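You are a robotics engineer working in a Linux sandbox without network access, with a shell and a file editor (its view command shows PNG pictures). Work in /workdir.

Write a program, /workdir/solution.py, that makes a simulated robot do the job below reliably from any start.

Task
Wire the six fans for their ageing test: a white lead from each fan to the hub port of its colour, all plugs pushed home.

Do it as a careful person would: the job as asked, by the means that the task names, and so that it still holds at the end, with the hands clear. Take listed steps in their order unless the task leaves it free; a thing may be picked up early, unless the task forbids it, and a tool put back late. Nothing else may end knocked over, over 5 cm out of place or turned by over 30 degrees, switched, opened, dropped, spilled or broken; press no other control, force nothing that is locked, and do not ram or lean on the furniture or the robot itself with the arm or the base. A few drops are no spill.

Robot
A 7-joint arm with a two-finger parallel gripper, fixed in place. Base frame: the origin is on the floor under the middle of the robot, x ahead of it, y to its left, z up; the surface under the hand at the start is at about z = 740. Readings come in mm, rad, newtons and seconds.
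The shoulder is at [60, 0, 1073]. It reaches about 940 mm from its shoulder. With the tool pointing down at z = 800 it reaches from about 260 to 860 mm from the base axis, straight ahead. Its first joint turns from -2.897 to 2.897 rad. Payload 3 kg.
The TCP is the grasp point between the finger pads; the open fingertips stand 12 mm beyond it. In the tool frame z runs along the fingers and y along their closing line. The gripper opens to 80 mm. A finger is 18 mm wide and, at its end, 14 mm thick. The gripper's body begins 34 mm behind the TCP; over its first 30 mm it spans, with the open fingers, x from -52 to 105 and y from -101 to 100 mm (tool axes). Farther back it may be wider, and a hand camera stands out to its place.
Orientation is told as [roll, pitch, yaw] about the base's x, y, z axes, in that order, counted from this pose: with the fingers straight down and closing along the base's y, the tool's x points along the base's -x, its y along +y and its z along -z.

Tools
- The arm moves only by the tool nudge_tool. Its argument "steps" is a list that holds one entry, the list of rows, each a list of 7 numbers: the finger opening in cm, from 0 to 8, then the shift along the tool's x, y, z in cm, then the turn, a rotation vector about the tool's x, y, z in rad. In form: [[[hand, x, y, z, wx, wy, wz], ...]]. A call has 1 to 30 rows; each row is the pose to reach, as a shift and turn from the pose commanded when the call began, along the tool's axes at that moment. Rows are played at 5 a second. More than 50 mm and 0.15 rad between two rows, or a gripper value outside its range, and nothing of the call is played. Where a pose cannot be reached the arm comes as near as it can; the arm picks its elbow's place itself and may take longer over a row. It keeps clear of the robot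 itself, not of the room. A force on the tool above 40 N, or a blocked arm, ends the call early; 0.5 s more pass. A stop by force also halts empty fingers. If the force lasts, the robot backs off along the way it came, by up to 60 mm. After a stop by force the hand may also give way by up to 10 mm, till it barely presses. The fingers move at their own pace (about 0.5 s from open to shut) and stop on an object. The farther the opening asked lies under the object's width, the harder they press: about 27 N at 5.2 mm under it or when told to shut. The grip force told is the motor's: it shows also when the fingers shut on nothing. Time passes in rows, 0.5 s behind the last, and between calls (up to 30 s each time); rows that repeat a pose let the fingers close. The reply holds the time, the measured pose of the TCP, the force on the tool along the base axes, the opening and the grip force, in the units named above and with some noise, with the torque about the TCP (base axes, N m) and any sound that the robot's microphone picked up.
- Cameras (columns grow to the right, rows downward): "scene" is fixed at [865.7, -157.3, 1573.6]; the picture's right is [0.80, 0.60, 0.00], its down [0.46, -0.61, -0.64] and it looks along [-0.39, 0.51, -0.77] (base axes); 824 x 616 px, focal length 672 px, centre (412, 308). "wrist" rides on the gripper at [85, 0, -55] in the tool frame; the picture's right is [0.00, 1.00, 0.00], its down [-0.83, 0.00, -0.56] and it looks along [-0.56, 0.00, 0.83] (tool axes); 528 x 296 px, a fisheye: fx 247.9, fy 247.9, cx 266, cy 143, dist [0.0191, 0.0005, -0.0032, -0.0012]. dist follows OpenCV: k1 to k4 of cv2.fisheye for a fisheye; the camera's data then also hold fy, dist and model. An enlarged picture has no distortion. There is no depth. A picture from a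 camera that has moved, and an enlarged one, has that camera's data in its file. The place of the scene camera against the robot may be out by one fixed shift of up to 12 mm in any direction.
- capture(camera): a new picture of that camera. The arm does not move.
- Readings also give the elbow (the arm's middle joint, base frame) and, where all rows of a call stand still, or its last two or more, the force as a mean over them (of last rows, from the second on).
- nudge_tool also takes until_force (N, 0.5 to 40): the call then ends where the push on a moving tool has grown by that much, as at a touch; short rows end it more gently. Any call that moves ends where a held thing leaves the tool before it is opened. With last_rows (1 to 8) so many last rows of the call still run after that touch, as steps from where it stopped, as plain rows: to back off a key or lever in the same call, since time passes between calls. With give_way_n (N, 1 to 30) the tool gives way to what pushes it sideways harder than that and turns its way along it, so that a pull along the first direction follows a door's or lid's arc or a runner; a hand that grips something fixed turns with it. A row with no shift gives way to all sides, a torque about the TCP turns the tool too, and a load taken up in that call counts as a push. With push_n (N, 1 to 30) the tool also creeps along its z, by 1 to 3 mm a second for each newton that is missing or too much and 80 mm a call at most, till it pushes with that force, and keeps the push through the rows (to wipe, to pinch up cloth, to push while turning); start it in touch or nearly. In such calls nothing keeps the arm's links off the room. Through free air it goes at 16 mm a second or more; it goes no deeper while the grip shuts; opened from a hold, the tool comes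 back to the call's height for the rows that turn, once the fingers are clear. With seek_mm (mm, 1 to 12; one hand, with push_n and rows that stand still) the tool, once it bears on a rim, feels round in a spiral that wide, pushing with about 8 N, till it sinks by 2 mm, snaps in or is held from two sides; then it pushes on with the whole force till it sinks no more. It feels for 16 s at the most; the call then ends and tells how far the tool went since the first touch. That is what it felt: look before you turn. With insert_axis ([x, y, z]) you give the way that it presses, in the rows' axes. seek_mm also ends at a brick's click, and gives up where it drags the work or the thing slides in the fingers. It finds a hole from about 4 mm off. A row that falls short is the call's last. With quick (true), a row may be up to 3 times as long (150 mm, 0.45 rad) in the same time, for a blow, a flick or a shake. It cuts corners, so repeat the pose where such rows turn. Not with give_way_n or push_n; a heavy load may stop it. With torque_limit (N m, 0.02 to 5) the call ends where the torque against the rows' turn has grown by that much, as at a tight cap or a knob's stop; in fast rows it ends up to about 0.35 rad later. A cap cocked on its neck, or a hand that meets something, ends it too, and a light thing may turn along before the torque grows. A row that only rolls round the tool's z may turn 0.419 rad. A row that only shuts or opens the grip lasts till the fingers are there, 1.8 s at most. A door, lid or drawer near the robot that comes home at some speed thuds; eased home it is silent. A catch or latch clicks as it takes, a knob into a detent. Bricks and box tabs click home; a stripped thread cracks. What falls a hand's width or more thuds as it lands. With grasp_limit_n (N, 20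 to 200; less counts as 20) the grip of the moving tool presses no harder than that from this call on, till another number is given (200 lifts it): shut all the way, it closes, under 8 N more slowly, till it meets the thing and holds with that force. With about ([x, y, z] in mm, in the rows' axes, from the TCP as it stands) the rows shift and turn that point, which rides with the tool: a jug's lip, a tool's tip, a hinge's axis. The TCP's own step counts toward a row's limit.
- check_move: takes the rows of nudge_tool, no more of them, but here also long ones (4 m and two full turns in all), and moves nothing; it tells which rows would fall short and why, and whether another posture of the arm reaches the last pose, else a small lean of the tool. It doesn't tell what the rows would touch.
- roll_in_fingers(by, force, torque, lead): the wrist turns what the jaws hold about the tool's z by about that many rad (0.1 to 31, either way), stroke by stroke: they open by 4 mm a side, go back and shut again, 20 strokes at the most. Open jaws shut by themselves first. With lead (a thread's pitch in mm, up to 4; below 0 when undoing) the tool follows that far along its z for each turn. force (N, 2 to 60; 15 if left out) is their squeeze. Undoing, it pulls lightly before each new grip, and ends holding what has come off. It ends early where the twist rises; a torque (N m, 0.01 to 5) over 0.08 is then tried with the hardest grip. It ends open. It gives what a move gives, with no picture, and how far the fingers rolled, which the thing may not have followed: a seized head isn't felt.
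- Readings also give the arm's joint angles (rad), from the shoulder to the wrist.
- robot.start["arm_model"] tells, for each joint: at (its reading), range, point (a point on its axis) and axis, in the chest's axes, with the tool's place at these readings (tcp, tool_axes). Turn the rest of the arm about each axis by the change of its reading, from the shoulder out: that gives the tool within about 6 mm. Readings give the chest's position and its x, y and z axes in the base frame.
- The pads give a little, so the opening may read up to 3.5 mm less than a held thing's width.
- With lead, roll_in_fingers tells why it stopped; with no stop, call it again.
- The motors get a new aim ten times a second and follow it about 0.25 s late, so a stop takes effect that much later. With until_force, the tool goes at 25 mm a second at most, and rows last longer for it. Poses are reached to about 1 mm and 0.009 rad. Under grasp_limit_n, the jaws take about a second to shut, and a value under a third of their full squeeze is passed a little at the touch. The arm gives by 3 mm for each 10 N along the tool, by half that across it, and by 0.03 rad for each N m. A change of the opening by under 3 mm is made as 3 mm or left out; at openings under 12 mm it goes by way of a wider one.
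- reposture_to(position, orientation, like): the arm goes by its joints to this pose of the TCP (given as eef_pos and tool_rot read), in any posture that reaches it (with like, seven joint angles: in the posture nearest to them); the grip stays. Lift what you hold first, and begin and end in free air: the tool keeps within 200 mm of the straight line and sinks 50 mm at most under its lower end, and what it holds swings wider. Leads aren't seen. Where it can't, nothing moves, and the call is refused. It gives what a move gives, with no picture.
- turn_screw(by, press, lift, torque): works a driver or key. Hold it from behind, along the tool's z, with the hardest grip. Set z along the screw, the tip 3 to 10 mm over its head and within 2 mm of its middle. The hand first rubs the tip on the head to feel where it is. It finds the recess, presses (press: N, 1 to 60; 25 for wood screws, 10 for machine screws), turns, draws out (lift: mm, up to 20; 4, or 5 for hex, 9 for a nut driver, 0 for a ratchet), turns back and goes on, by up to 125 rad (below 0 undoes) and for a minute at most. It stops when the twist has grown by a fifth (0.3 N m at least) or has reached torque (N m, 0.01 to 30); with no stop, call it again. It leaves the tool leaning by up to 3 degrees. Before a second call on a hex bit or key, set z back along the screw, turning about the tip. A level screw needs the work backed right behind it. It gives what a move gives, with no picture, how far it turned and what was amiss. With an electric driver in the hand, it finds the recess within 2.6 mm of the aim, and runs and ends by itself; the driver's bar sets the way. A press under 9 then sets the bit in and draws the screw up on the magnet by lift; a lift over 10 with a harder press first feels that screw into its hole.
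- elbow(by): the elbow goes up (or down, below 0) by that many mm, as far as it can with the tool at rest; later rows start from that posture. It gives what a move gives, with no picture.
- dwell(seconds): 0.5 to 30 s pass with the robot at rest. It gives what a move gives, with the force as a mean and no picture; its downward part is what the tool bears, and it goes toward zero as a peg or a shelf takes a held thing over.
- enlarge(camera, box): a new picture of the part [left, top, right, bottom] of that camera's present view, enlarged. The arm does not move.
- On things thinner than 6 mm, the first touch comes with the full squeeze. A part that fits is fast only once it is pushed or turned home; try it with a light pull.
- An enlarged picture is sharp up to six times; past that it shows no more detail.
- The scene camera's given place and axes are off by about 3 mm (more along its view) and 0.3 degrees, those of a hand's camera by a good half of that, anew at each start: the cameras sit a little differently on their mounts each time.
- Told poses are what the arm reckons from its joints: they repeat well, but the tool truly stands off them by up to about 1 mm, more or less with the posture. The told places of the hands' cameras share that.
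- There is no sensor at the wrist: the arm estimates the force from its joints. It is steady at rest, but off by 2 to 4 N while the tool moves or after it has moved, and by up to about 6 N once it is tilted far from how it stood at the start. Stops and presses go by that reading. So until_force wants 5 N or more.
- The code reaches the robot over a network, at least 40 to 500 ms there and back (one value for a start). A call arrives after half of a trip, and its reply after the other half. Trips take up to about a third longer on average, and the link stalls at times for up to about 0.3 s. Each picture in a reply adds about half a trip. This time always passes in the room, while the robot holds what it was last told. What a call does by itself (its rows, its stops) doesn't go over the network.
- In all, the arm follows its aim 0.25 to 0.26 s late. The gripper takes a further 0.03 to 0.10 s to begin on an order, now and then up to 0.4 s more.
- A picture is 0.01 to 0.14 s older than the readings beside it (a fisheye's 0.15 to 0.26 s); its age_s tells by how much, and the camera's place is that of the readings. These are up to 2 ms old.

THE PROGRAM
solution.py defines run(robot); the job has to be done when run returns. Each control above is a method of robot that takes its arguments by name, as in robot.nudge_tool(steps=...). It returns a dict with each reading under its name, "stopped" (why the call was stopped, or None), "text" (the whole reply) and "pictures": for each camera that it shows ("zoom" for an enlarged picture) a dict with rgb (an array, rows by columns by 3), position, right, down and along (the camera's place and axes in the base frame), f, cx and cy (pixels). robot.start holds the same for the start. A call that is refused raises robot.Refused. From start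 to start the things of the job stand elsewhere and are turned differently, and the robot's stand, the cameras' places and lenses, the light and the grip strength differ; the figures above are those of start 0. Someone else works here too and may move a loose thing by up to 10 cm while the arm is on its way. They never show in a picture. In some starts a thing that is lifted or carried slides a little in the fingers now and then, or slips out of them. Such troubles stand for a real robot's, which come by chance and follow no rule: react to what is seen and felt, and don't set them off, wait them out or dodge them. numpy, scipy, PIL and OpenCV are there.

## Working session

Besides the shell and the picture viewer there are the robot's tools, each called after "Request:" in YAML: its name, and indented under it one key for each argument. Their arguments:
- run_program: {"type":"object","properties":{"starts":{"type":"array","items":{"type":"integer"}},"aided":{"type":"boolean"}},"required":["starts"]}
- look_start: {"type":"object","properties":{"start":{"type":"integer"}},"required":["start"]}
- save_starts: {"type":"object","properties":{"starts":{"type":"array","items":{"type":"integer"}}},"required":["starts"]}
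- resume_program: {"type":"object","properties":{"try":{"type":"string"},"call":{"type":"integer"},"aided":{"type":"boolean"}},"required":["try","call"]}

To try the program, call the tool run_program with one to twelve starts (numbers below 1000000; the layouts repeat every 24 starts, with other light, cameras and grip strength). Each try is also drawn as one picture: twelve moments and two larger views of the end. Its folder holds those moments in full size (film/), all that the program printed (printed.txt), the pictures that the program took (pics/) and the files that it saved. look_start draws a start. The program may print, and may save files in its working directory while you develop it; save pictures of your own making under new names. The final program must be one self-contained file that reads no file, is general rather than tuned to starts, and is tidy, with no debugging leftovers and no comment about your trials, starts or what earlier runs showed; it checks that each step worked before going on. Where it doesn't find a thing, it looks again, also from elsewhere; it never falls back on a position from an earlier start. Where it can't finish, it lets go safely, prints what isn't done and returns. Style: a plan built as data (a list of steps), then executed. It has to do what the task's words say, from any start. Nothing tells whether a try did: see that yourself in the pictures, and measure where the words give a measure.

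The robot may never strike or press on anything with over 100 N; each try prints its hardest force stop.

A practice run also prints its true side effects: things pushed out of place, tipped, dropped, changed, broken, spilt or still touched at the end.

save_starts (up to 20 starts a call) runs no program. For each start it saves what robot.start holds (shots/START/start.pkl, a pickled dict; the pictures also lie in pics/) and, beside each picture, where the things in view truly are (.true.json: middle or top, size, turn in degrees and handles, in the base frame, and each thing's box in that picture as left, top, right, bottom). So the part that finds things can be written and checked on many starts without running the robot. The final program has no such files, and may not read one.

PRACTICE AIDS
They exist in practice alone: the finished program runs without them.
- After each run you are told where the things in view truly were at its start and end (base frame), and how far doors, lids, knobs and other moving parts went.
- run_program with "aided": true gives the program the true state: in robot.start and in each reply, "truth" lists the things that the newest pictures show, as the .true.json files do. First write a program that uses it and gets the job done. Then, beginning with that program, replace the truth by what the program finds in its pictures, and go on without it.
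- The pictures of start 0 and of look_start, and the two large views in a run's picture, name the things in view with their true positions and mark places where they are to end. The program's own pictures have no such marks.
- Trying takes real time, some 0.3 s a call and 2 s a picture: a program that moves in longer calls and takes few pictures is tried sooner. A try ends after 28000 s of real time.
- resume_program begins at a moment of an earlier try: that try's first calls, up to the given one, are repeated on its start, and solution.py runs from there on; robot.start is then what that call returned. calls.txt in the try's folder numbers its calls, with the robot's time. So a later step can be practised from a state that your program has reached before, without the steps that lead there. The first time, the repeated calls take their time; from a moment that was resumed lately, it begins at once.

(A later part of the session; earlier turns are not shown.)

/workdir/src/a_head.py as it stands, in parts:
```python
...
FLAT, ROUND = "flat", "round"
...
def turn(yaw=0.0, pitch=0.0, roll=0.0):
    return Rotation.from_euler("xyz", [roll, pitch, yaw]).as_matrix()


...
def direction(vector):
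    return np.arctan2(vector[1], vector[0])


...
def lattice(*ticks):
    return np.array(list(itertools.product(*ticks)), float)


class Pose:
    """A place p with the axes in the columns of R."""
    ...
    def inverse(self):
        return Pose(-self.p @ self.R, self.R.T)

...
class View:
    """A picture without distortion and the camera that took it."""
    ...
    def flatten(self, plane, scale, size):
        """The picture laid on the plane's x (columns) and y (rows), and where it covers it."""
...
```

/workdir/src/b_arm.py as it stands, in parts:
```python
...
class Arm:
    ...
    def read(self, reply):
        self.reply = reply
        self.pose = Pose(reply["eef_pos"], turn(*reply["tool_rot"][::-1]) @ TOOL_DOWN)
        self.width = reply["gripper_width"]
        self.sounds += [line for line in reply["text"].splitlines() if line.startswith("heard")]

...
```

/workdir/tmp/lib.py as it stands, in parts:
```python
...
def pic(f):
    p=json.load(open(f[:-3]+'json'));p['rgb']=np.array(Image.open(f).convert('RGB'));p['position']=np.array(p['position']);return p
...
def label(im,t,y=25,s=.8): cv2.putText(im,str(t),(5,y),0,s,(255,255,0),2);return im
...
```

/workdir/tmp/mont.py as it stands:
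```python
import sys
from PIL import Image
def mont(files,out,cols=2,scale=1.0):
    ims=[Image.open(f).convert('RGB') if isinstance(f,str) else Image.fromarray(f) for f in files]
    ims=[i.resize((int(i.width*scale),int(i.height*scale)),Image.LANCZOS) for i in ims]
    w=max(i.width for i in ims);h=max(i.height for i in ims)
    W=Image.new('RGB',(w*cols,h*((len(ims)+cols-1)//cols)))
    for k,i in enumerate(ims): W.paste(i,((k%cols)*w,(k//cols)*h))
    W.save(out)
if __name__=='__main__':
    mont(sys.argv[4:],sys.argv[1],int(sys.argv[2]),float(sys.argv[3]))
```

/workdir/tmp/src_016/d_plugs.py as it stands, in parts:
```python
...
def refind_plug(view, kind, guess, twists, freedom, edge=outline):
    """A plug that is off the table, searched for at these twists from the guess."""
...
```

Request:
run_program:
  starts: [77,81,93,96,100,50,60,61,63,64,66,68]

```text
start 77: the program ran to its end; ended at 702 s after 631 calls; force stops 0; side effects: none; picture: runs/024_start77/film.png
truly, at the start (base frame, mm): test lead middle [381.0, 438.0, 742.0]; flat plug middle [425.0, 573.0, 744.0], turned -35.0 degrees; round plug middle [494.0, 525.0, 745.0], turned -35.0 degrees; test lead middle [439.0, 317.0, 743.0]; flat plug middle [478.0, 455.0, 745.0], turned -37.0 degrees; round plug middle [555.0, 404.0, 745.0], turned -36.0 degrees; test lead middle [433.0, 329.0, 744.0]; flat plug middle [527.0, 435.0, 744.0], turned -62.0 degrees; round plug middle [573.0, 360.0, 746.0], turned -56.0 degrees; test lead middle [558.0, 227.0, 742.0]; flat plug middle [631.0, 350.0, 744.0], turned -48.0 degrees; round plug middle [688.0, 288.0, 745.0], turned -48.0 degrees; test lead middle [597.0, 118.0, 743.0]; flat plug middle [631.0, 257.0, 745.0],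 turned -31.0 degrees; round plug middle [704.0, 214.0, 745.0], turned -31.0 degrees; test lead middle [688.0, 21.0, 742.0]
truly, at the end (base frame, mm): test lead middle [470.0, 437.0, 761.0]; flat plug middle [604.0, 476.0, 782.0], turned -45.0 degrees; round plug middle [547.0, 533.0, 782.0], turned -45.0 degrees; test lead middle [483.0, 486.0, 770.0]; flat plug middle [629.0, 451.0, 782.0], turned -45.0 degrees; round plug middle [434.0, 646.0, 781.0], turned -45.0 degrees; test lead middle [517.0, 429.0, 765.0]; flat plug middle [680.0, 400.0, 782.0], turned -45.0 degrees; round plug middle [491.0, 590.0, 782.0], turned -45.0 degrees; test lead middle [685.0, 216.0, 758.0]; flat plug middle [731.0, 349.0, 782.0], turned -45.0 degrees; round plug middle [844.0, 236.0, 782.0], turned -45.0 degrees; test lead middle [655.0, 253.0, 759.0]; flat plug middle [655.0, 426.0, 782.0], turned -45.0 degrees; round plug middle [788.0, 293.0, 782.0], turned -45.0 degrees; test lead middle [720.0, 195.0, 762.0]
Planning anew: the plug first had to be drawn clear.
Planning anew: the plug first had to be drawn clear.
Planning anew: the plug first had to be drawn clear.
All six fans are wired.

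start 81: the program ran to its end; ended at 791 s after 624 calls; force stops 0; side effects: none; picture: runs/024_start81/film.png
truly, at the start (base frame, mm): test lead middle [137.0, 658.0, 742.0]; flat plug middle [235.0, 762.0, 744.0], turned -61.0 degrees; round plug middle [277.0, 689.0, 745.0], turned -61.0 degrees; test lead middle [299.0, 582.0, 743.0]; flat plug middle [347.0, 720.0, 744.0], turned -35.0 degrees; round plug middle [411.0, 667.0, 745.0], turned -38.0 degrees; test lead middle [298.0, 465.0, 743.0]; flat plug middle [406.0, 563.0, 744.0], turned -64.0 degrees; round plug middle [441.0, 472.0, 745.0], turned -69.0 degrees; test lead middle [415.0, 357.0, 742.0]; flat plug middle [507.0, 466.0, 744.0], turned -57.0 degrees; round plug middle [553.0, 395.0, 745.0], turned -57.0 degrees; test lead middle [628.0, 257.0, 742.0]; flat plug middle [622.0, 399.0, 744.0], turned -15.0 degrees; round plug middle [704.0, 378.0, 745.0], turned -15.0 degrees; test lead middle [829.0, 120.0, 742.0]
truly, at the end (base frame, mm): test lead middle [346.0, 582.0, 770.0]; flat plug middle [523.0, 557.0, 782.0], turned -45.0 degrees; round plug middle [328.0, 753.0, 782.0], turned -45.0 degrees; test lead middle [395.0, 519.0, 765.0]; flat plug middle [574.0, 506.0, 782.0], turned -45.0 degrees; round plug middle [385.0, 696.0, 782.0], turned 135.0 degrees; test lead middle [375.0, 529.0, 760.0]; flat plug middle [498.0, 583.0, 782.0], turned -45.0 degrees; round plug middle [441.0, 639.0, 782.0], turned -45.0 degrees; test lead middle [521.0, 378.0, 759.0]; flat plug middle [549.0, 532.0, 782.0], turned -45.0 degrees; round plug middle [682.0, 399.0, 782.0], turned -45.0 degrees; test lead middle [585.0, 312.0, 757.0]; flat plug middle [625.0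, 455.0, 782.0], turned -45.0 degrees; round plug middle [738.0, 342.0, 782.0], turned -45.0 degrees; test lead middle [618.0, 300.0, 762.0]
Planning anew: other leads lie differently now.
Planning anew: the plug first had to be drawn clear.
Planning anew: the plug first had to be drawn clear.
Planning anew: the plug first had to be drawn clear.
Planning anew: other leads lie differently now.
All six fans are wired.

start 93: the program ran to its end; ended at 951 s after 717 calls; force stops 0; side effects: none; picture: runs/024_start93/film.png
truly, at the start (base frame, mm): test lead middle [474.0, 220.0, 742.0]; flat plug middle [611.0, 257.0, 744.0], turned -92.0 degrees; round plug middle [608.0, 173.0, 745.0], turned -92.0 degrees; test lead middle [436.0, 37.0, 743.0]; flat plug middle [540.0, 135.0, 744.0], turned -64.0 degrees; round plug middle [578.0, 58.0, 746.0], turned -66.0 degrees; test lead middle [512.0, -19.0, 742.0]; flat plug middle [654.0, -16.0, 744.0], turned -106.0 degrees; round plug middle [631.0, -97.0, 745.0], turned -106.0 degrees; test lead middle [439.0, -165.0, 742.0]; flat plug middle [575.0, -123.0, 744.0], turned -90.0 degrees; round plug middle [575.0, -207.0, 745.0], turned -90.0 degrees; test lead middle [528.0, -382.0, 742.0]; flat plug middle [657.0, -320.0, 744.0], turned -82.0 degrees; round plug middle [670.0, -404.0, 745.0], turned -82.0 degrees; test lead middle [542.0, -546.0, 742.0]
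truly, at the end (base frame, mm): test lead middle [559.0, 67.0, 771.0]; flat plug middle [664.0, -76.0, 782.0], turned -90.0 degrees; round plug middle [664.0, 200.0, 782.0], turned -90.0 degrees; test lead middle [543.0, 23.0, 757.0]; flat plug middle [664.0, -40.0, 782.0], turned -90.0 degrees; round plug middle [664.0, 40.0, 782.0], turned -90.0 degrees; test lead middle [570.0, -14.0, 765.0]; flat plug middle [664.0, -148.0, 782.0], turned -90.0 degrees; round plug middle [664.0, 120.0, 782.0], turned -90.0 degrees; test lead middle [536.0, -201.0, 759.0]; flat plug middle [664.0, -112.0, 782.0], turned -90.0 degrees; round plug middle [664.0, -300.0, 782.0], turned -90.0 degrees; test lead middle [542.0, -329.0, 758.0]; flat plug middle [664.0, -220.0, 782.0], turned -90.0 degrees; round plug middle [664.0, -380.0, 782.0], turned -90.0 degrees; test lead middle [548.0, -321.0, 762.0]
Planning anew: other leads lie differently now.
Planning anew: other leads lie differently now.
Planning anew: the plug first had to be drawn clear.
Planning anew: the plug first had to be drawn clear.
Planning anew: the fingers have no room at the plug or along its cable.
Planning anew: other leads lie differently now.
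All six fans are wired.

start 96: the program ran to its end; ended at 655 s after 511 calls; force stops 0; side effects: none; picture: runs/024_start96/film.png
truly, at the start (base frame, mm): test lead middle [270.0, 569.0, 742.0]; flat plug middle [353.0, 685.0, 744.0], turned -53.0 degrees; round plug middle [404.0, 618.0, 745.0], turned -53.0 degrees; test lead middle [329.0, 487.0, 742.0]; flat plug middle [428.0, 590.0, 744.0], turned -61.0 degrees; round plug middle [469.0, 516.0, 745.0], turned -61.0 degrees; test lead middle [441.0, 401.0, 743.0]; flat plug middle [559.0, 505.0, 744.0], turned -56.0 degrees; round plug middle [571.0, 401.0, 746.0], turned -62.0 degrees; test lead middle [460.0, 296.0, 742.0]; flat plug middle [511.0, 419.0, 744.0], turned -60.0 degrees; round plug middle [589.0, 372.0, 745.0], turned -41.0 degrees; test lead middle [451.0, 159.0, 736.0]; flat plug middle [533.0, 275.0, 744.0], turned -51.0 degrees; round plug middle [584.0, 209.0, 746.0], turned -53.0 degrees; test lead middle [645.0, 155.0, 742.0]
truly, at the end (base frame, mm): test lead middle [413.0, 509.0, 765.0]; flat plug middle [594.0, 486.0, 782.0], turned -45.0 degrees; round plug middle [399.0, 682.0, 782.0], turned 135.0 degrees; test lead middle [440.0, 468.0, 759.0]; flat plug middle [568.0, 512.0, 782.0], turned -45.0 degrees; round plug middle [512.0, 569.0, 782.0], turned -45.0 degrees; test lead middle [645.0, 260.0, 759.0]; flat plug middle [696.0, 385.0, 782.0], turned -45.0 degrees; round plug middle [809.0, 272.0, 782.0], turned -45.0 degrees; test lead middle [474.0, 444.0, 762.0]; flat plug middle [645.0, 435.0, 782.0], turned 135.0 degrees; round plug middle [456.0, 625.0, 782.0], turned -45.0 degrees; test lead middle [591.0, 308.0, 760.0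]; flat plug middle [620.0, 461.0, 782.0], turned -45.0 degrees; round plug middle [753.0, 328.0, 782.0], turned -45.0 degrees; test lead middle [684.0, 232.0, 758.0]
Planning anew: other leads lie differently now.
Planning anew: other leads lie differently now.
All six fans are wired.

start 100: the program ran to its end; ended at 733 s after 563 calls; force stops 0; side effects: none; picture: runs/024_start100/film.png
truly, at the start (base frame, mm): test lead middle [170.0, 378.0, 742.0]; flat plug middle [246.0, 499.0, 744.0], turned -49.0 degrees; round plug middle [301.0, 436.0, 745.0], turned -49.0 degrees; test lead middle [320.0, 410.0, 743.0]; flat plug middle [356.0, 548.0, 744.0], turned -32.0 degrees; round plug middle [428.0, 503.0, 745.0], turned -32.0 degrees; test lead middle [304.0, 313.0, 743.0]; flat plug middle [414.0, 404.0, 745.0], turned -66.0 degrees; round plug middle [447.0, 325.0, 745.0], turned -69.0 degrees; test lead middle [435.0, 265.0, 742.0]; flat plug middle [487.0, 398.0, 744.0], turned -38.0 degrees; round plug middle [553.0, 345.0, 745.0], turned -39.0 degrees; test lead middle [402.0, 133.0, 743.0]; flat plug middle [500.0, 233.0, 745.0], turned -60.0 degrees; round plug middle [545.0, 161.0, 745.0], turned -64.0 degrees; test lead middle [589.0, -38.0, 742.0]
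truly, at the end (base frame, mm): test lead middle [358.0, 484.0, 766.0]; flat plug middle [523.0, 416.0, 782.0], turned -45.0 degrees; round plug middle [328.0, 611.0, 782.0], turned -45.0 degrees; test lead middle [394.0, 381.0, 765.0]; flat plug middle [574.0, 365.0, 782.0], turned -45.0 degrees; round plug middle [385.0, 555.0, 782.0], turned 135.0 degrees; test lead middle [367.0, 400.0, 760.0]; flat plug middle [498.0, 442.0, 782.0], turned -45.0 degrees; round plug middle [441.0, 498.0, 782.0], turned -45.0 degrees; test lead middle [528.0, 230.0, 758.0]; flat plug middle [549.0, 391.0, 782.0], turned -45.0 degrees; round plug middle [682.0, 258.0, 782.0], turned -45.0 degrees; test lead middle [595.0, 161.0, 757.0]; flat plug middle [625.0, 314.0, 782.0], turned -45.0 degrees; round plug middle [738.0, 201.0, 782.0], turned -45.0 degrees; test lead middle [612.0, 161.0, 763.0]
Planning anew: the plug first had to be drawn clear.
Planning anew: other leads lie differently now.
Planning anew: the plug first had to be drawn clear.
All six fans are wired.

start 50: the program ran to its end; ended at 809 s after 619 calls; force stops 0; side effects: none; picture: runs/024_start50/film.png
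truly, at the start (base frame, mm): test lead middle [457.0, 306.0, 742.0]; flat plug middle [596.0, 273.0, 744.0], turned -121.0 degrees; round plug middle [553.0, 200.0, 745.0], turned -121.0 degrees; test lead middle [383.0, 146.0, 743.0]; flat plug middle [516.0, 94.0, 744.0], turned -128.0 degrees; round plug middle [464.0, 29.0, 746.0], turned -128.0 degrees; test lead middle [485.0, 18.0, 742.0]; flat plug middle [626.0, -2.0, 744.0], turned -115.0 degrees; round plug middle [591.0, -78.0, 745.0], turned -115.0 degrees; test lead middle [382.0, -175.0, 742.0]; flat plug middle [522.0, -147.0, 744.0], turned -96.0 degrees; round plug middle [513.0, -230.0, 745.0], turned -96.0 degrees; test lead middle [459.0, -262.0, 743.0]; flat plug middle [597.0, -295.0, 744.0], turned -120.0 degrees; round plug middle [556.0, -368.0, 745.0], turned -121.0 degrees; test lead middle [466.0, -466.0, 742.0]
truly, at the end (base frame, mm): test lead middle [508.0, 64.0, 773.0]; flat plug middle [614.0, -76.0, 782.0], turned -90.0 degrees; round plug middle [614.0, 200.0, 782.0], turned -90.0 degrees; test lead middle [528.0, -7.0, 772.0]; flat plug middle [614.0, -148.0, 782.0], turned -90.0 degrees; round plug middle [614.0, 120.0, 782.0], turned -90.0 degrees; test lead middle [491.0, 18.0, 758.0]; flat plug middle [614.0, -40.0, 782.0], turned -90.0 degrees; round plug middle [614.0, 40.0, 781.0], turned -90.0 degrees; test lead middle [486.0, -200.0, 758.0]; flat plug middle [614.0, -112.0, 782.0], turned -90.0 degrees; round plug middle [614.0, -300.0, 782.0], turned -90.0 degrees; test lead middle [483.0, -296.0, 759.0]; flat plug middle [614.0, -220.0, 782.0], turned -90.0 degrees; round plug middle [614.0, -380.0, 782.0], turned -90.0 degrees; test lead middle [496.0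, -320.0, 762.0]
Planning anew: other leads lie differently now.
Planning anew: other leads lie differently now.
Planning anew: the plug first had to be drawn clear.
All six fans are wired.

start 60: the program ran to its end; ended at 721 s after 623 calls; force stops 0; side effects: none; picture: runs/024_start60/film.png
truly, at the start (base frame, mm): test lead middle [205.0, 646.0, 742.0]; flat plug middle [271.0, 773.0, 744.0], turned -45.0 degrees; round plug middle [331.0, 714.0, 745.0], turned -45.0 degrees; test lead middle [254.0, 389.0, 740.0]; flat plug middle [316.0, 517.0, 744.0], turned -43.0 degrees; round plug middle [378.0, 460.0, 745.0], turned -43.0 degrees; test lead middle [381.0, 346.0, 743.0]; flat plug middle [475.0, 453.0, 744.0], turned -54.0 degrees; round plug middle [520.0, 383.0, 745.0], turned -59.0 degrees; test lead middle [449.0, 412.0, 742.0]; flat plug middle [527.0, 523.0, 744.0], turned -58.0 degrees; round plug middle [588.0, 464.0, 745.0], turned -53.0 degrees; test lead middle [636.0, 250.0, 744.0]; flat plug middle [690.0, 377.0, 744.0], turned -39.0 degrees; round plug middle [756.0, 325.0, 745.0], turned -39.0 degrees; test lead middle [547.0, 229.0, 742.0]
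truly, at the end (base frame, mm): test lead middle [349.0, 584.0, 772.0]; flat plug middle [523.0, 558.0, 782.0], turned -45.0 degrees; round plug middle [328.0, 753.0, 782.0], turned -45.0 degrees; test lead middle [406.0, 524.0, 772.0]; flat plug middle [574.0, 507.0, 782.0], turned -45.0 degrees; round plug middle [385.0, 696.0, 782.0], turned -45.0 degrees; test lead middle [380.0, 524.0, 758.0]; flat plug middle [497.0, 583.0, 782.0], turned -45.0 degrees; round plug middle [441.0, 640.0, 782.0], turned -45.0 degrees; test lead middle [519.0, 381.0, 759.0]; flat plug middle [548.0, 532.0, 782.0], turned -45.0 degrees; round plug middle [682.0, 399.0, 782.0], turned -45.0 degrees; test lead middle [580.0, 322.0, 759.0]; flat plug middle [625.0, 456.0, 782.0], turned -45.0 degrees; round plug middle [738.0, 343.0, 782.0], turned -45.0 degrees; test lead middle [613.0, 305.0, 761.0]
Planning anew: the plug first had to be drawn clear.
Planning anew: other leads lie differently now.
Planning anew: the plug first had to be drawn clear.
Planning anew: the plug first had to be drawn clear.
Planning anew: the fingers came down on something.
Planning anew: the plug first had to be drawn clear.
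All six fans are wired.

start 61: the program ran to its end; ended at 765 s after 563 calls; force stops 0; side effects: none; picture: runs/024_start61/film.png
truly, at the start (base frame, mm): test lead middle [50.0, 602.0, 741.0]; flat plug middle [107.0, 733.0, 744.0], turned -41.0 degrees; round plug middle [171.0, 678.0, 745.0], turned -41.0 degrees; test lead middle [165.0, 629.0, 743.0]; flat plug middle [275.0, 712.0, 744.0], turned -68.0 degrees; round plug middle [307.0, 635.0, 745.0], turned -68.0 degrees; test lead middle [255.0, 615.0, 742.0]; flat plug middle [380.0, 684.0, 744.0], turned -78.0 degrees; round plug middle [397.0, 602.0, 745.0], turned -78.0 degrees; test lead middle [341.0, 452.0, 743.0]; flat plug middle [425.0, 569.0, 744.0], turned -51.0 degrees; round plug middle [473.0, 503.0, 745.0], turned -59.0 degrees; test lead middle [432.0, 405.0, 743.0]; flat plug middle [557.0, 472.0, 744.0], turned -73.0 degrees; round plug middle [575.0, 390.0, 745.0], turned -80.0 degrees; test lead middle [646.0, 218.0, 742.0]
truly, at the end (base frame, mm): test lead middle [308.0, 594.0, 762.0]; flat plug middle [427.0, 654.0, 782.0], turned -45.0 degrees; round plug middle [370.0, 710.0, 782.0], turned -45.0 degrees; test lead middle [344.0, 615.0, 763.0]; flat plug middle [503.0, 577.0, 782.0], turned -45.0 degrees; round plug middle [314.0, 767.0, 782.0], turned -45.0 degrees; test lead middle [288.0, 658.0, 764.0]; flat plug middle [452.0, 628.0, 782.0], turned -45.0 degrees; round plug middle [257.0, 823.0, 782.0], turned -45.0 degrees; test lead middle [446.0, 464.0, 760.0]; flat plug middle [478.0, 603.0, 782.0], turned -45.0 degrees; round plug middle [611.0, 470.0, 782.0], turned -45.0 degrees; test lead middle [506.0, 397.0, 758.0];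 flat plug middle [554.0, 526.0, 782.0], turned -45.0 degrees; round plug middle [668.0, 413.0, 782.0], turned -45.0 degrees; test lead middle [543.0, 372.0, 761.0]
Planning anew: other leads lie differently now.
Planning anew: the plug first had to be drawn clear.
Planning anew: the plug first had to be drawn clear.
All six fans are wired.

start 63: the program ran to its end; ended at 614 s after 571 calls; force stops 0; side effects: none; picture: runs/024_start63/film.png
truly, at the start (base frame, mm): test lead middle [133.0, 502.0, 742.0]; flat plug middle [164.0, 641.0, 744.0], turned -30.0 degrees; round plug middle [237.0, 600.0, 745.0], turned -30.0 degrees; test lead middle [214.0, 338.0, 738.0]; flat plug middle [286.0, 460.0, 745.0], turned -48.0 degrees; round plug middle [343.0, 398.0, 746.0], turned -48.0 degrees; test lead middle [312.0, 484.0, 742.0]; flat plug middle [440.0, 548.0, 744.0], turned -81.0 degrees; round plug middle [454.0, 465.0, 745.0], turned -81.0 degrees; test lead middle [413.0, 336.0, 742.0]; flat plug middle [519.0, 431.0, 744.0], turned -65.0 degrees; round plug middle [555.0, 355.0, 745.0], turned -65.0 degrees; test lead middle [546.0, 241.0, 742.0]; flat plug middle [643.0, 345.0, 744.0], turned -60.0 degrees; round plug middle [685.0, 272.0, 745.0], turned -60.0 degrees; test lead middle [553.0, 109.0, 743.0]
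truly, at the end (base frame, mm): test lead middle [312.0, 546.0, 773.0]; flat plug middle [488.0, 522.0, 782.0], turned -45.0 degrees; round plug middle [293.0, 717.0, 782.0], turned -45.0 degrees; test lead middle [373.0, 495.0, 772.0]; flat plug middle [539.0, 471.0, 782.0], turned -45.0 degrees; round plug middle [350.0, 661.0, 782.0], turned -45.0 degrees; test lead middle [334.0, 501.0, 759.0]; flat plug middle [462.0, 548.0, 782.0], turned -45.0 degrees; round plug middle [406.0, 604.0, 782.0], turned -45.0 degrees; test lead middle [486.0, 343.0, 758.0]; flat plug middle [513.0, 497.0, 782.0], turned -45.0 degrees; round plug middle [646.0, 364.0, 782.0], turned -45.0 degrees; test lead middle [556.0, 269.0, 758.0]; flat plug middle [590.0, 420.0, 782.0], turned -45.0 degrees; round plug middle [703.0, 307.0, 782.0], turned -45.0 degrees; test lead middle [577.0, 267.0, 762.0]
Planning anew: other leads lie differently now.
Planning anew: the plug first had to be drawn clear.
Planning anew: the plug first had to be drawn clear.
All six fans are wired.

start 64: the program ran to its end; ended at 838 s after 640 calls; force stops 0; side effects: none; picture: runs/024_start64/film.png
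truly, at the start (base frame, mm): test lead middle [572.0, 420.0, 742.0]; flat plug middle [709.0, 382.0, 744.0], turned -123.0 degrees; round plug middle [664.0, 312.0, 745.0], turned -123.0 degrees; test lead middle [425.0, 90.0, 742.0]; flat plug middle [567.0, 102.0, 744.0], turned -102.0 degrees; round plug middle [550.0, 20.0, 746.0], turned -102.0 degrees; test lead middle [551.0, 8.0, 743.0]; flat plug middle [655.0, 107.0, 744.0], turned -64.0 degrees; round plug middle [692.0, 31.0, 745.0], turned -65.0 degrees; test lead middle [547.0, -86.0, 743.0]; flat plug middle [668.0, -25.0, 744.0], turned -73.0 degrees; round plug middle [693.0, -103.0, 745.0], turned -81.0 degrees; test lead middle [472.0, -145.0, 743.0]; flat plug middle [606.0, -97.0, 744.0], turned -87.0 degrees; round plug middle [610.0, -181.0, 745.0], turned -87.0 degrees; test lead middle [566.0, -292.0, 742.0]
truly, at the end (base frame, mm): test lead middle [606.0, 167.0, 770.0]; flat plug middle [714.0, 24.0, 782.0], turned -90.0 degrees; round plug middle [714.0, 300.0, 782.0], turned -90.0 degrees; test lead middle [717.0, 121.0, 792.0]; flat plug middle [714.0, -48.0, 782.0], turned -90.0 degrees; round plug middle [714.0, 220.0, 782.0], turned -91.0 degrees; test lead middle [601.0, 58.0, 763.0]; flat plug middle [714.0, 60.0, 782.0], turned -90.0 degrees; round plug middle [714.0, 140.0, 782.0], turned -90.0 degrees; test lead middle [590.0, -83.0, 759.0]; flat plug middle [714.0, -13.0, 782.0], turned -88.0 degrees; round plug middle [714.0, -200.0, 782.0], turned -90.0 degrees; test lead middle [597.0, -222.0, 762.0]; flat plug middle [714.0, -84.0, 782.0], turned -90.0 degrees; round plug middle [714.0, -360.0, 782.0], turned -90.0 degrees; test lead middle [583.0, -195.0, 757.0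]
Planning anew: other leads lie differently now.
Planning anew: the plug first had to be drawn clear.
Planning anew: other leads lie differently now.
Planning anew: the plug first had to be drawn clear.
Planning anew: the plug first had to be drawn clear.
All six fans are wired.

start 66: the program ran to its end; ended at 711 s after 587 calls; force stops 0; side effects: none; picture: runs/024_start66/film.png
truly, at the start (base frame, mm): test lead middle [470.0, 235.0, 742.0]; flat plug middle [612.0, 233.0, 744.0], turned -108.0 degrees; round plug middle [586.0, 153.0, 745.0], turned -108.0 degrees; test lead middle [479.0, 80.0, 742.0]; flat plug middle [617.0, 115.0, 744.0], turned -93.0 degrees; round plug middle [614.0, 31.0, 745.0], turned -93.0 degrees; test lead middle [541.0, -102.0, 742.0]; flat plug middle [655.0, -16.0, 744.0], turned -70.0 degrees; round plug middle [684.0, -95.0, 745.0], turned -70.0 degrees; test lead middle [486.0, -83.0, 743.0]; flat plug middle [628.0, -65.0, 745.0], turned -102.0 degrees; round plug middle [612.0, -147.0, 745.0], turned -101.0 degrees; test lead middle [499.0, -301.0, 742.0]; flat plug middle [608.0, -210.0, 744.0], turned -67.0 degrees; round plug middle [641.0, -288.0, 745.0], turned -67.0 degrees; test lead middle [486.0, -482.0, 742.0]
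truly, at the end (base frame, mm): test lead middle [623.0, 63.0, 764.0]; flat plug middle [714.0, -76.0, 782.0], turned -90.0 degrees; round plug middle [714.0, 200.0, 782.0], turned -90.0 degrees; test lead middle [630.0, -6.0, 763.0]; flat plug middle [714.0, -148.0, 782.0], turned -90.0 degrees; round plug middle [714.0, 120.0, 782.0], turned -90.0 degrees; test lead middle [601.0, -43.0, 761.0]; flat plug middle [714.0, -40.0, 782.0], turned -90.0 degrees; round plug middle [714.0, 40.0, 782.0], turned -90.0 degrees; test lead middle [590.0, -183.0, 759.0]; flat plug middle [714.0, -112.0, 782.0], turned -90.0 degrees; round plug middle [714.0, -300.0, 782.0], turned -90.0 degrees; test lead middle [584.0, -300.0, 756.0]; flat plug middle [714.0, -220.0, 782.0], turned -90.0 degrees; round plug middle [714.0, -380.0, 782.0], turned -90.0 degrees; test lead middle [597.0, -320.0, 760.0]
Planning anew: the plug first had to be drawn clear.
Planning anew: the plug first had to be drawn clear.
Planning anew: the plug first had to be drawn clear.
Planning anew: other leads lie differently now.
All six fans are wired.

start 68: the program ran to its end; ended at 691 s after 553 calls; force stops 0; side effects: none; picture: runs/024_start68/film.png
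truly, at the start (base frame, mm): test lead middle [400.0, 154.0, 742.0]; flat plug middle [518.0, 234.0, 744.0], turned -73.0 degrees; round plug middle [543.0, 154.0, 745.0], turned -73.0 degrees; test lead middle [475.0, 121.0, 745.0]; flat plug middle [615.0, 113.0, 744.0], turned -110.0 degrees; round plug middle [587.0, 34.0, 745.0], turned -110.0 degrees; test lead middle [474.0, -96.0, 743.0]; flat plug middle [592.0, -17.0, 744.0], turned -72.0 degrees; round plug middle [617.0, -96.0, 746.0], turned -81.0 degrees; test lead middle [504.0, -130.0, 742.0]; flat plug middle [646.0, -137.0, 744.0], turned -110.0 degrees; round plug middle [617.0, -216.0, 745.0], turned -110.0 degrees; test lead middle [399.0, -305.0, 742.0]; flat plug middle [541.0, -286.0, 744.0], turned -99.0 degrees; round plug middle [527.0, -369.0, 745.0], turned -99.0 degrees; test lead middle [410.0, -495.0, 742.0]
truly, at the end (base frame, mm): test lead middle [557.0, 65.0, 772.0]; flat plug middle [664.0, -76.0, 782.0], turned -90.0 degrees; round plug middle [664.0, 200.0, 782.0], turned -90.0 degrees; test lead middle [550.0, -1.0, 770.0]; flat plug middle [664.0, -148.0, 782.0], turned -90.0 degrees; round plug middle [664.0, 120.0, 782.0], turned 90.0 degrees; test lead middle [540.0, -15.0, 760.0]; flat plug middle [664.0, -40.0, 782.0], turned -90.0 degrees; round plug middle [664.0, 40.0, 782.0], turned -90.0 degrees; test lead middle [536.0, -201.0, 758.0]; flat plug middle [664.0, -112.0, 782.0], turned -90.0 degrees; round plug middle [664.0, -300.0, 782.0], turned -90.0 degrees; test lead middle [534.0, -305.0, 758.0]; flat plug middle [664.0, -220.0, 782.0], turned -90.0 degrees; round plug middle [664.0, -380.0, 782.0], turned -90.0 degrees; test lead middle [547.0,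 -320.0, 762.0]
Planning anew: other leads lie differently now.
Planning anew: other leads lie differently now.
All six fans are wired.
```

```bash
cd /workdir && ls runs/024_start64/film; ls runs/024_start64/pics | tail -3; ls runs/024_start64/pics | wc -l; cat > tmp/t54.py <<'E'
exec(open('/workdir/tmp/lib.py').read())
ims=[]
for d in sorted(glob.glob(f'/workdir/runs/{sys.argv[1]}')):
    fs=sorted(glob.glob(d+'/pics/*zoom*.png'))[-8:];V=[View(pic(f)) for f in fs]
    yaw=direction(V[0].eye.R[:,0])-np.pi/2
    pl=Pose([*V[0].eye.p[:2],760],turn(yaw))@Pose([350,470,0],np.array([[0,-1,0],[-1,0,0],[0,0,-1.]]).T)
    out=np.zeros((330,620,3),np.uint8)
    for v in V:
        rgb,c=v.flatten(pl,0.5,(1860,990));rgb=cv2.resize(rgb,(620,330),interpolation=cv2.INTER_AREA);c=cv2.resize(c.astype(np.float32),(620,330),interpolation=cv2.INTER_AREA)>.99;out[c]=rgb[c]
    ims.append(label(out[10:290].copy(),d.split('start')[1],270))
mont(ims,'tmp/a.png',3,1)
E
python tmp/t54.py '024_*' && echo ok
```

```text
00_0s.png
01_45s.png
02_70s.png
03_106s.png
04_149s.png
05_189s.png
06_270s.png
07_338s.png
08_469s.png
09_650s.png
10_724s.png
11_838s.png
690_zoom.png
691_zoom.json
691_zoom.png
508
ok
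```

View /workdir/tmp/a.png

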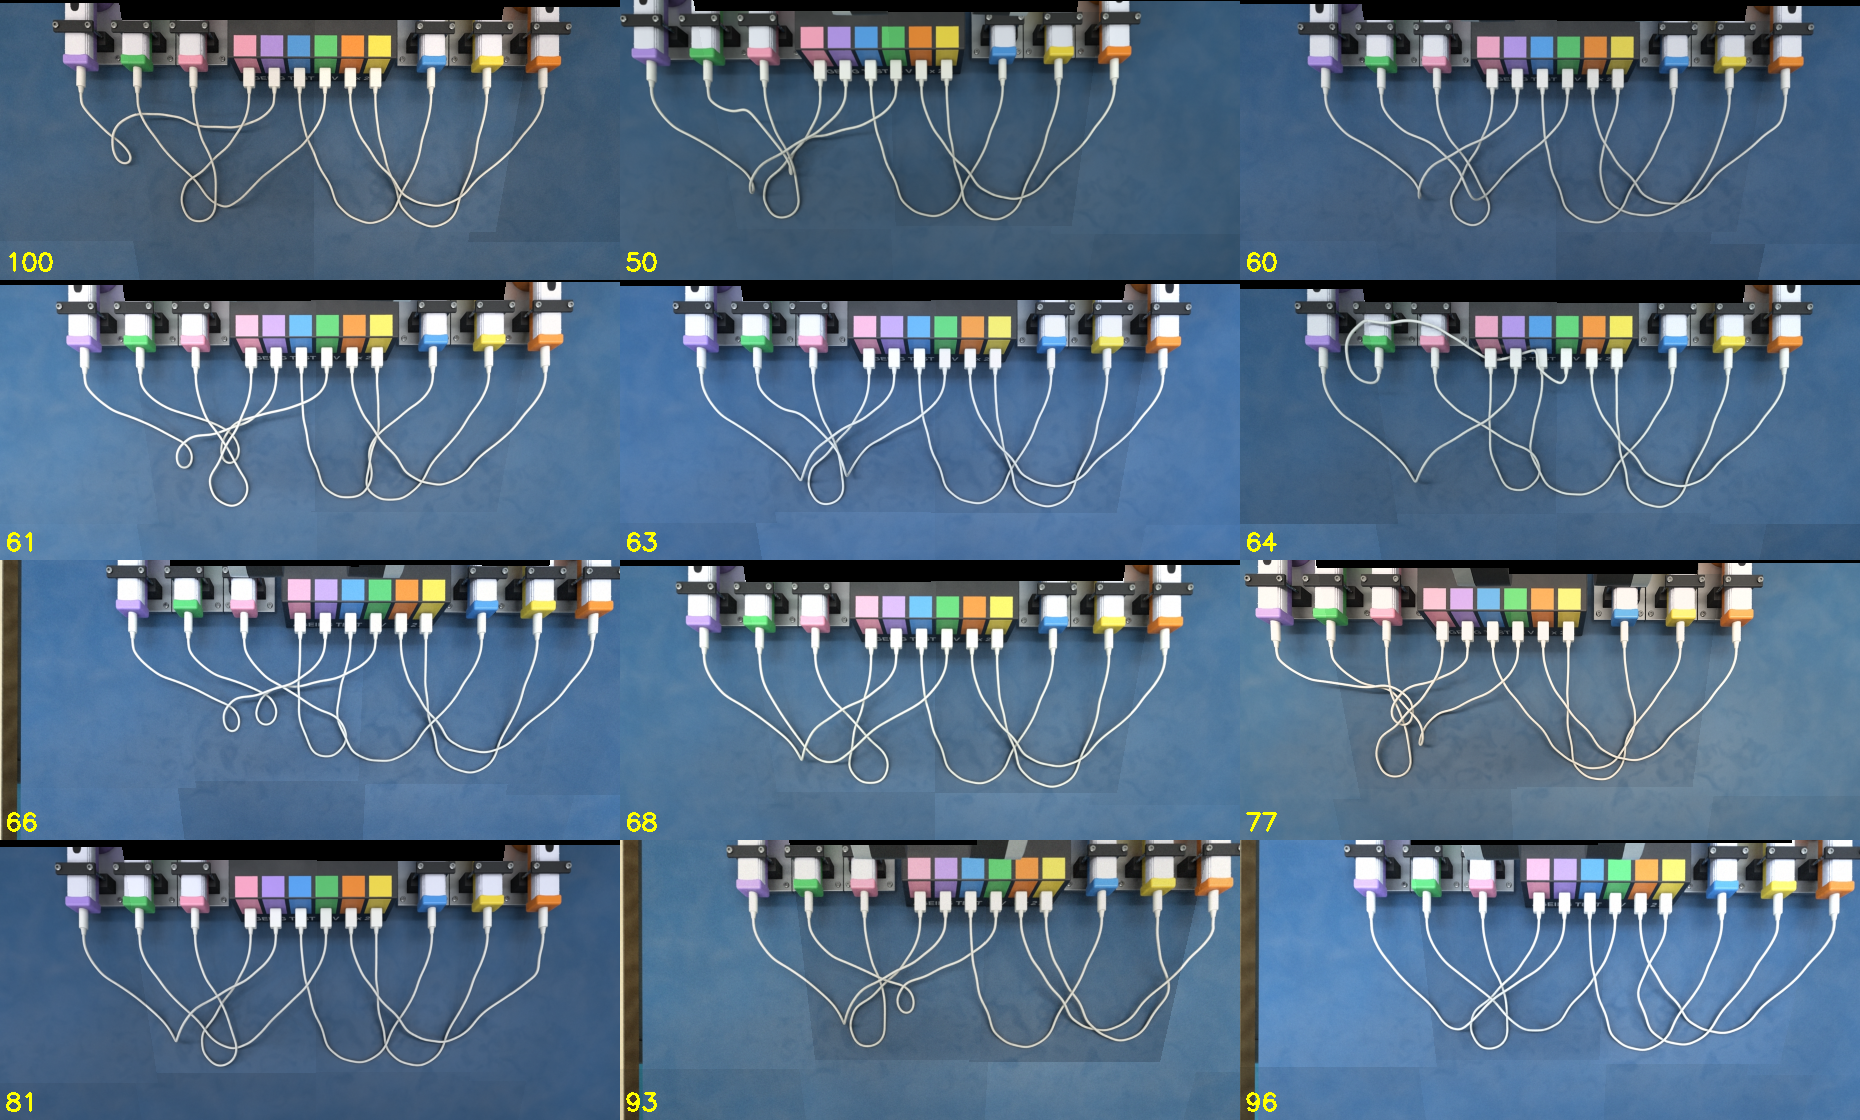

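View /workdir/runs/024_start64/film/11_838s.png

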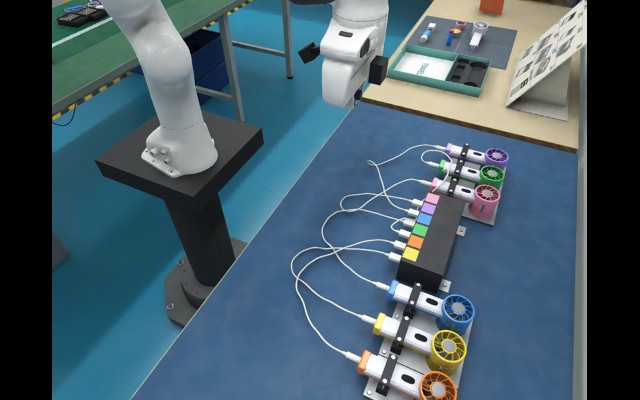

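```bash
cd /workdir && cat > tmp/t55.py <<'E'
exec(open('/workdir/tmp/lib.py').read())
B={5:(655,426,45),9:(549,532,45),21:(664,-112,0),0:(620,461,45),4:(549,390,45),2:(614,-112,0),12:(549,532,45),13:(478,603,45),15:(513,497,45),16:(714,-12,0),18:(714,-112,0),20:(664,-112,0),
   1:(567,-513,-45),3:(532,-549,-45),6:(549,390,45),7:(443,426,45),8:(478,461,45),10:(584,496,45),11:(584,426,45),14:(355,-514,-45),17:(513,355,45),19:(584,497,45),22:(549,390,45),23:(513,568,45)}
Y=[-330,-250,-170,-90,-54,-18,18,54,90,170,250,330];print('    ',Y)
for d in sorted(glob.glob(f'/workdir/runs/{sys.argv[1]}')):
    s=int(d.split('start')[1]);x,y,a=B[s%24];rig=Pose([x,y,782],turn(np.radians(a)))@Pose([-5,-18,0]);X=[];M=[]
    for f,yy in zip(sorted(glob.glob(d+'/pics/*zoom*.png'),key=lambda f:int(f.split('/')[-1].split('_')[0]))[-20:-8],Y):
        seat=rig@Pose([0,yy,0]);p=refind_plug(View(pic(f)),FLAT if abs(yy)<100 else ROUND,seat,lattice(range(-7,8),range(-4,5),*[(0,)]*4),(3,2,0.3,0.02,0.03,0.1))
        X.append(seat.inverse(p.pose.p)[0]);M.append(p.match)
    print('%4d'%s,(np.array(X)-np.median(X)).round(1),'worst match %.2f'%min(M))
E
python tmp/t55.py '024_*'
```

```text
     [-330, -250, -170, -90, -54, -18, 18, 54, 90, 170, 250, 330]
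 100 [ 0.2 -0.1  0.1 -0.1 -0.2  0.1  0.1 -0.  -0.1  0.   0.  -0. ] worst match 0.99
  50 [ 0.5  0.4  0.6 -0.2 -0.1  0.2 -0.2 -0.3 -0.  -0.7  0.   0.2] worst match 0.93
  60 [ 0.1  0.   0.  -0.1 -0.  -0.1  0.1 -0.1 -0.3  0.   0.2 -0.1] worst match 1.00
  61 [ 0.3  0.3 -0.   0.  -0.   0.1  0.  -0.1 -0.  -0.   0.1 -0.4] worst match 1.00
  63 [ 0.   0.1 -0.   0.1 -0.1 -0.  -0.   0.  -0.   0.1  0.2 -0. ] worst match 1.00
  64 [ 0.4 -0.   0.5  0.  -0.2 -0.  -0.2  0.1  0.2 -0.1  0.1 -0.2] worst match 0.89
  66 [-0.6 -0.2 -0.1 -0.   0.2 -0.   0.   0.2 -0.1  0.1  0.2  0. ] worst match 1.00
  68 [ 0.2  0.2  0.2  0.  -0.1 -0.  -0.1  0.2  0.  -0.  -0.2 -0.3] worst match 1.00
  77 [-0.   0.1  0.1  0.3  0.4  0.1 -0.  -0.1 -0.1 -0.1  0.  -0.6] worst match 0.98
  81 [-0.2  0.1 -0.1  0.1  0.2  0.1 -0.  -0.1 -0.1  0.1 -0.2  0. ] worst match 1.00
  93 [-0.1 -0.2 -0.1  0.1 -0.1  0.1 -0.1 -0.1  0.1  0.2  0.2  0.1] worst match 0.98
  96 [-0.   0.1 -0.1 -0.  -0.   0.   0.   0.  -0.  -0.1  0.2  0.1] worst match 0.99
```

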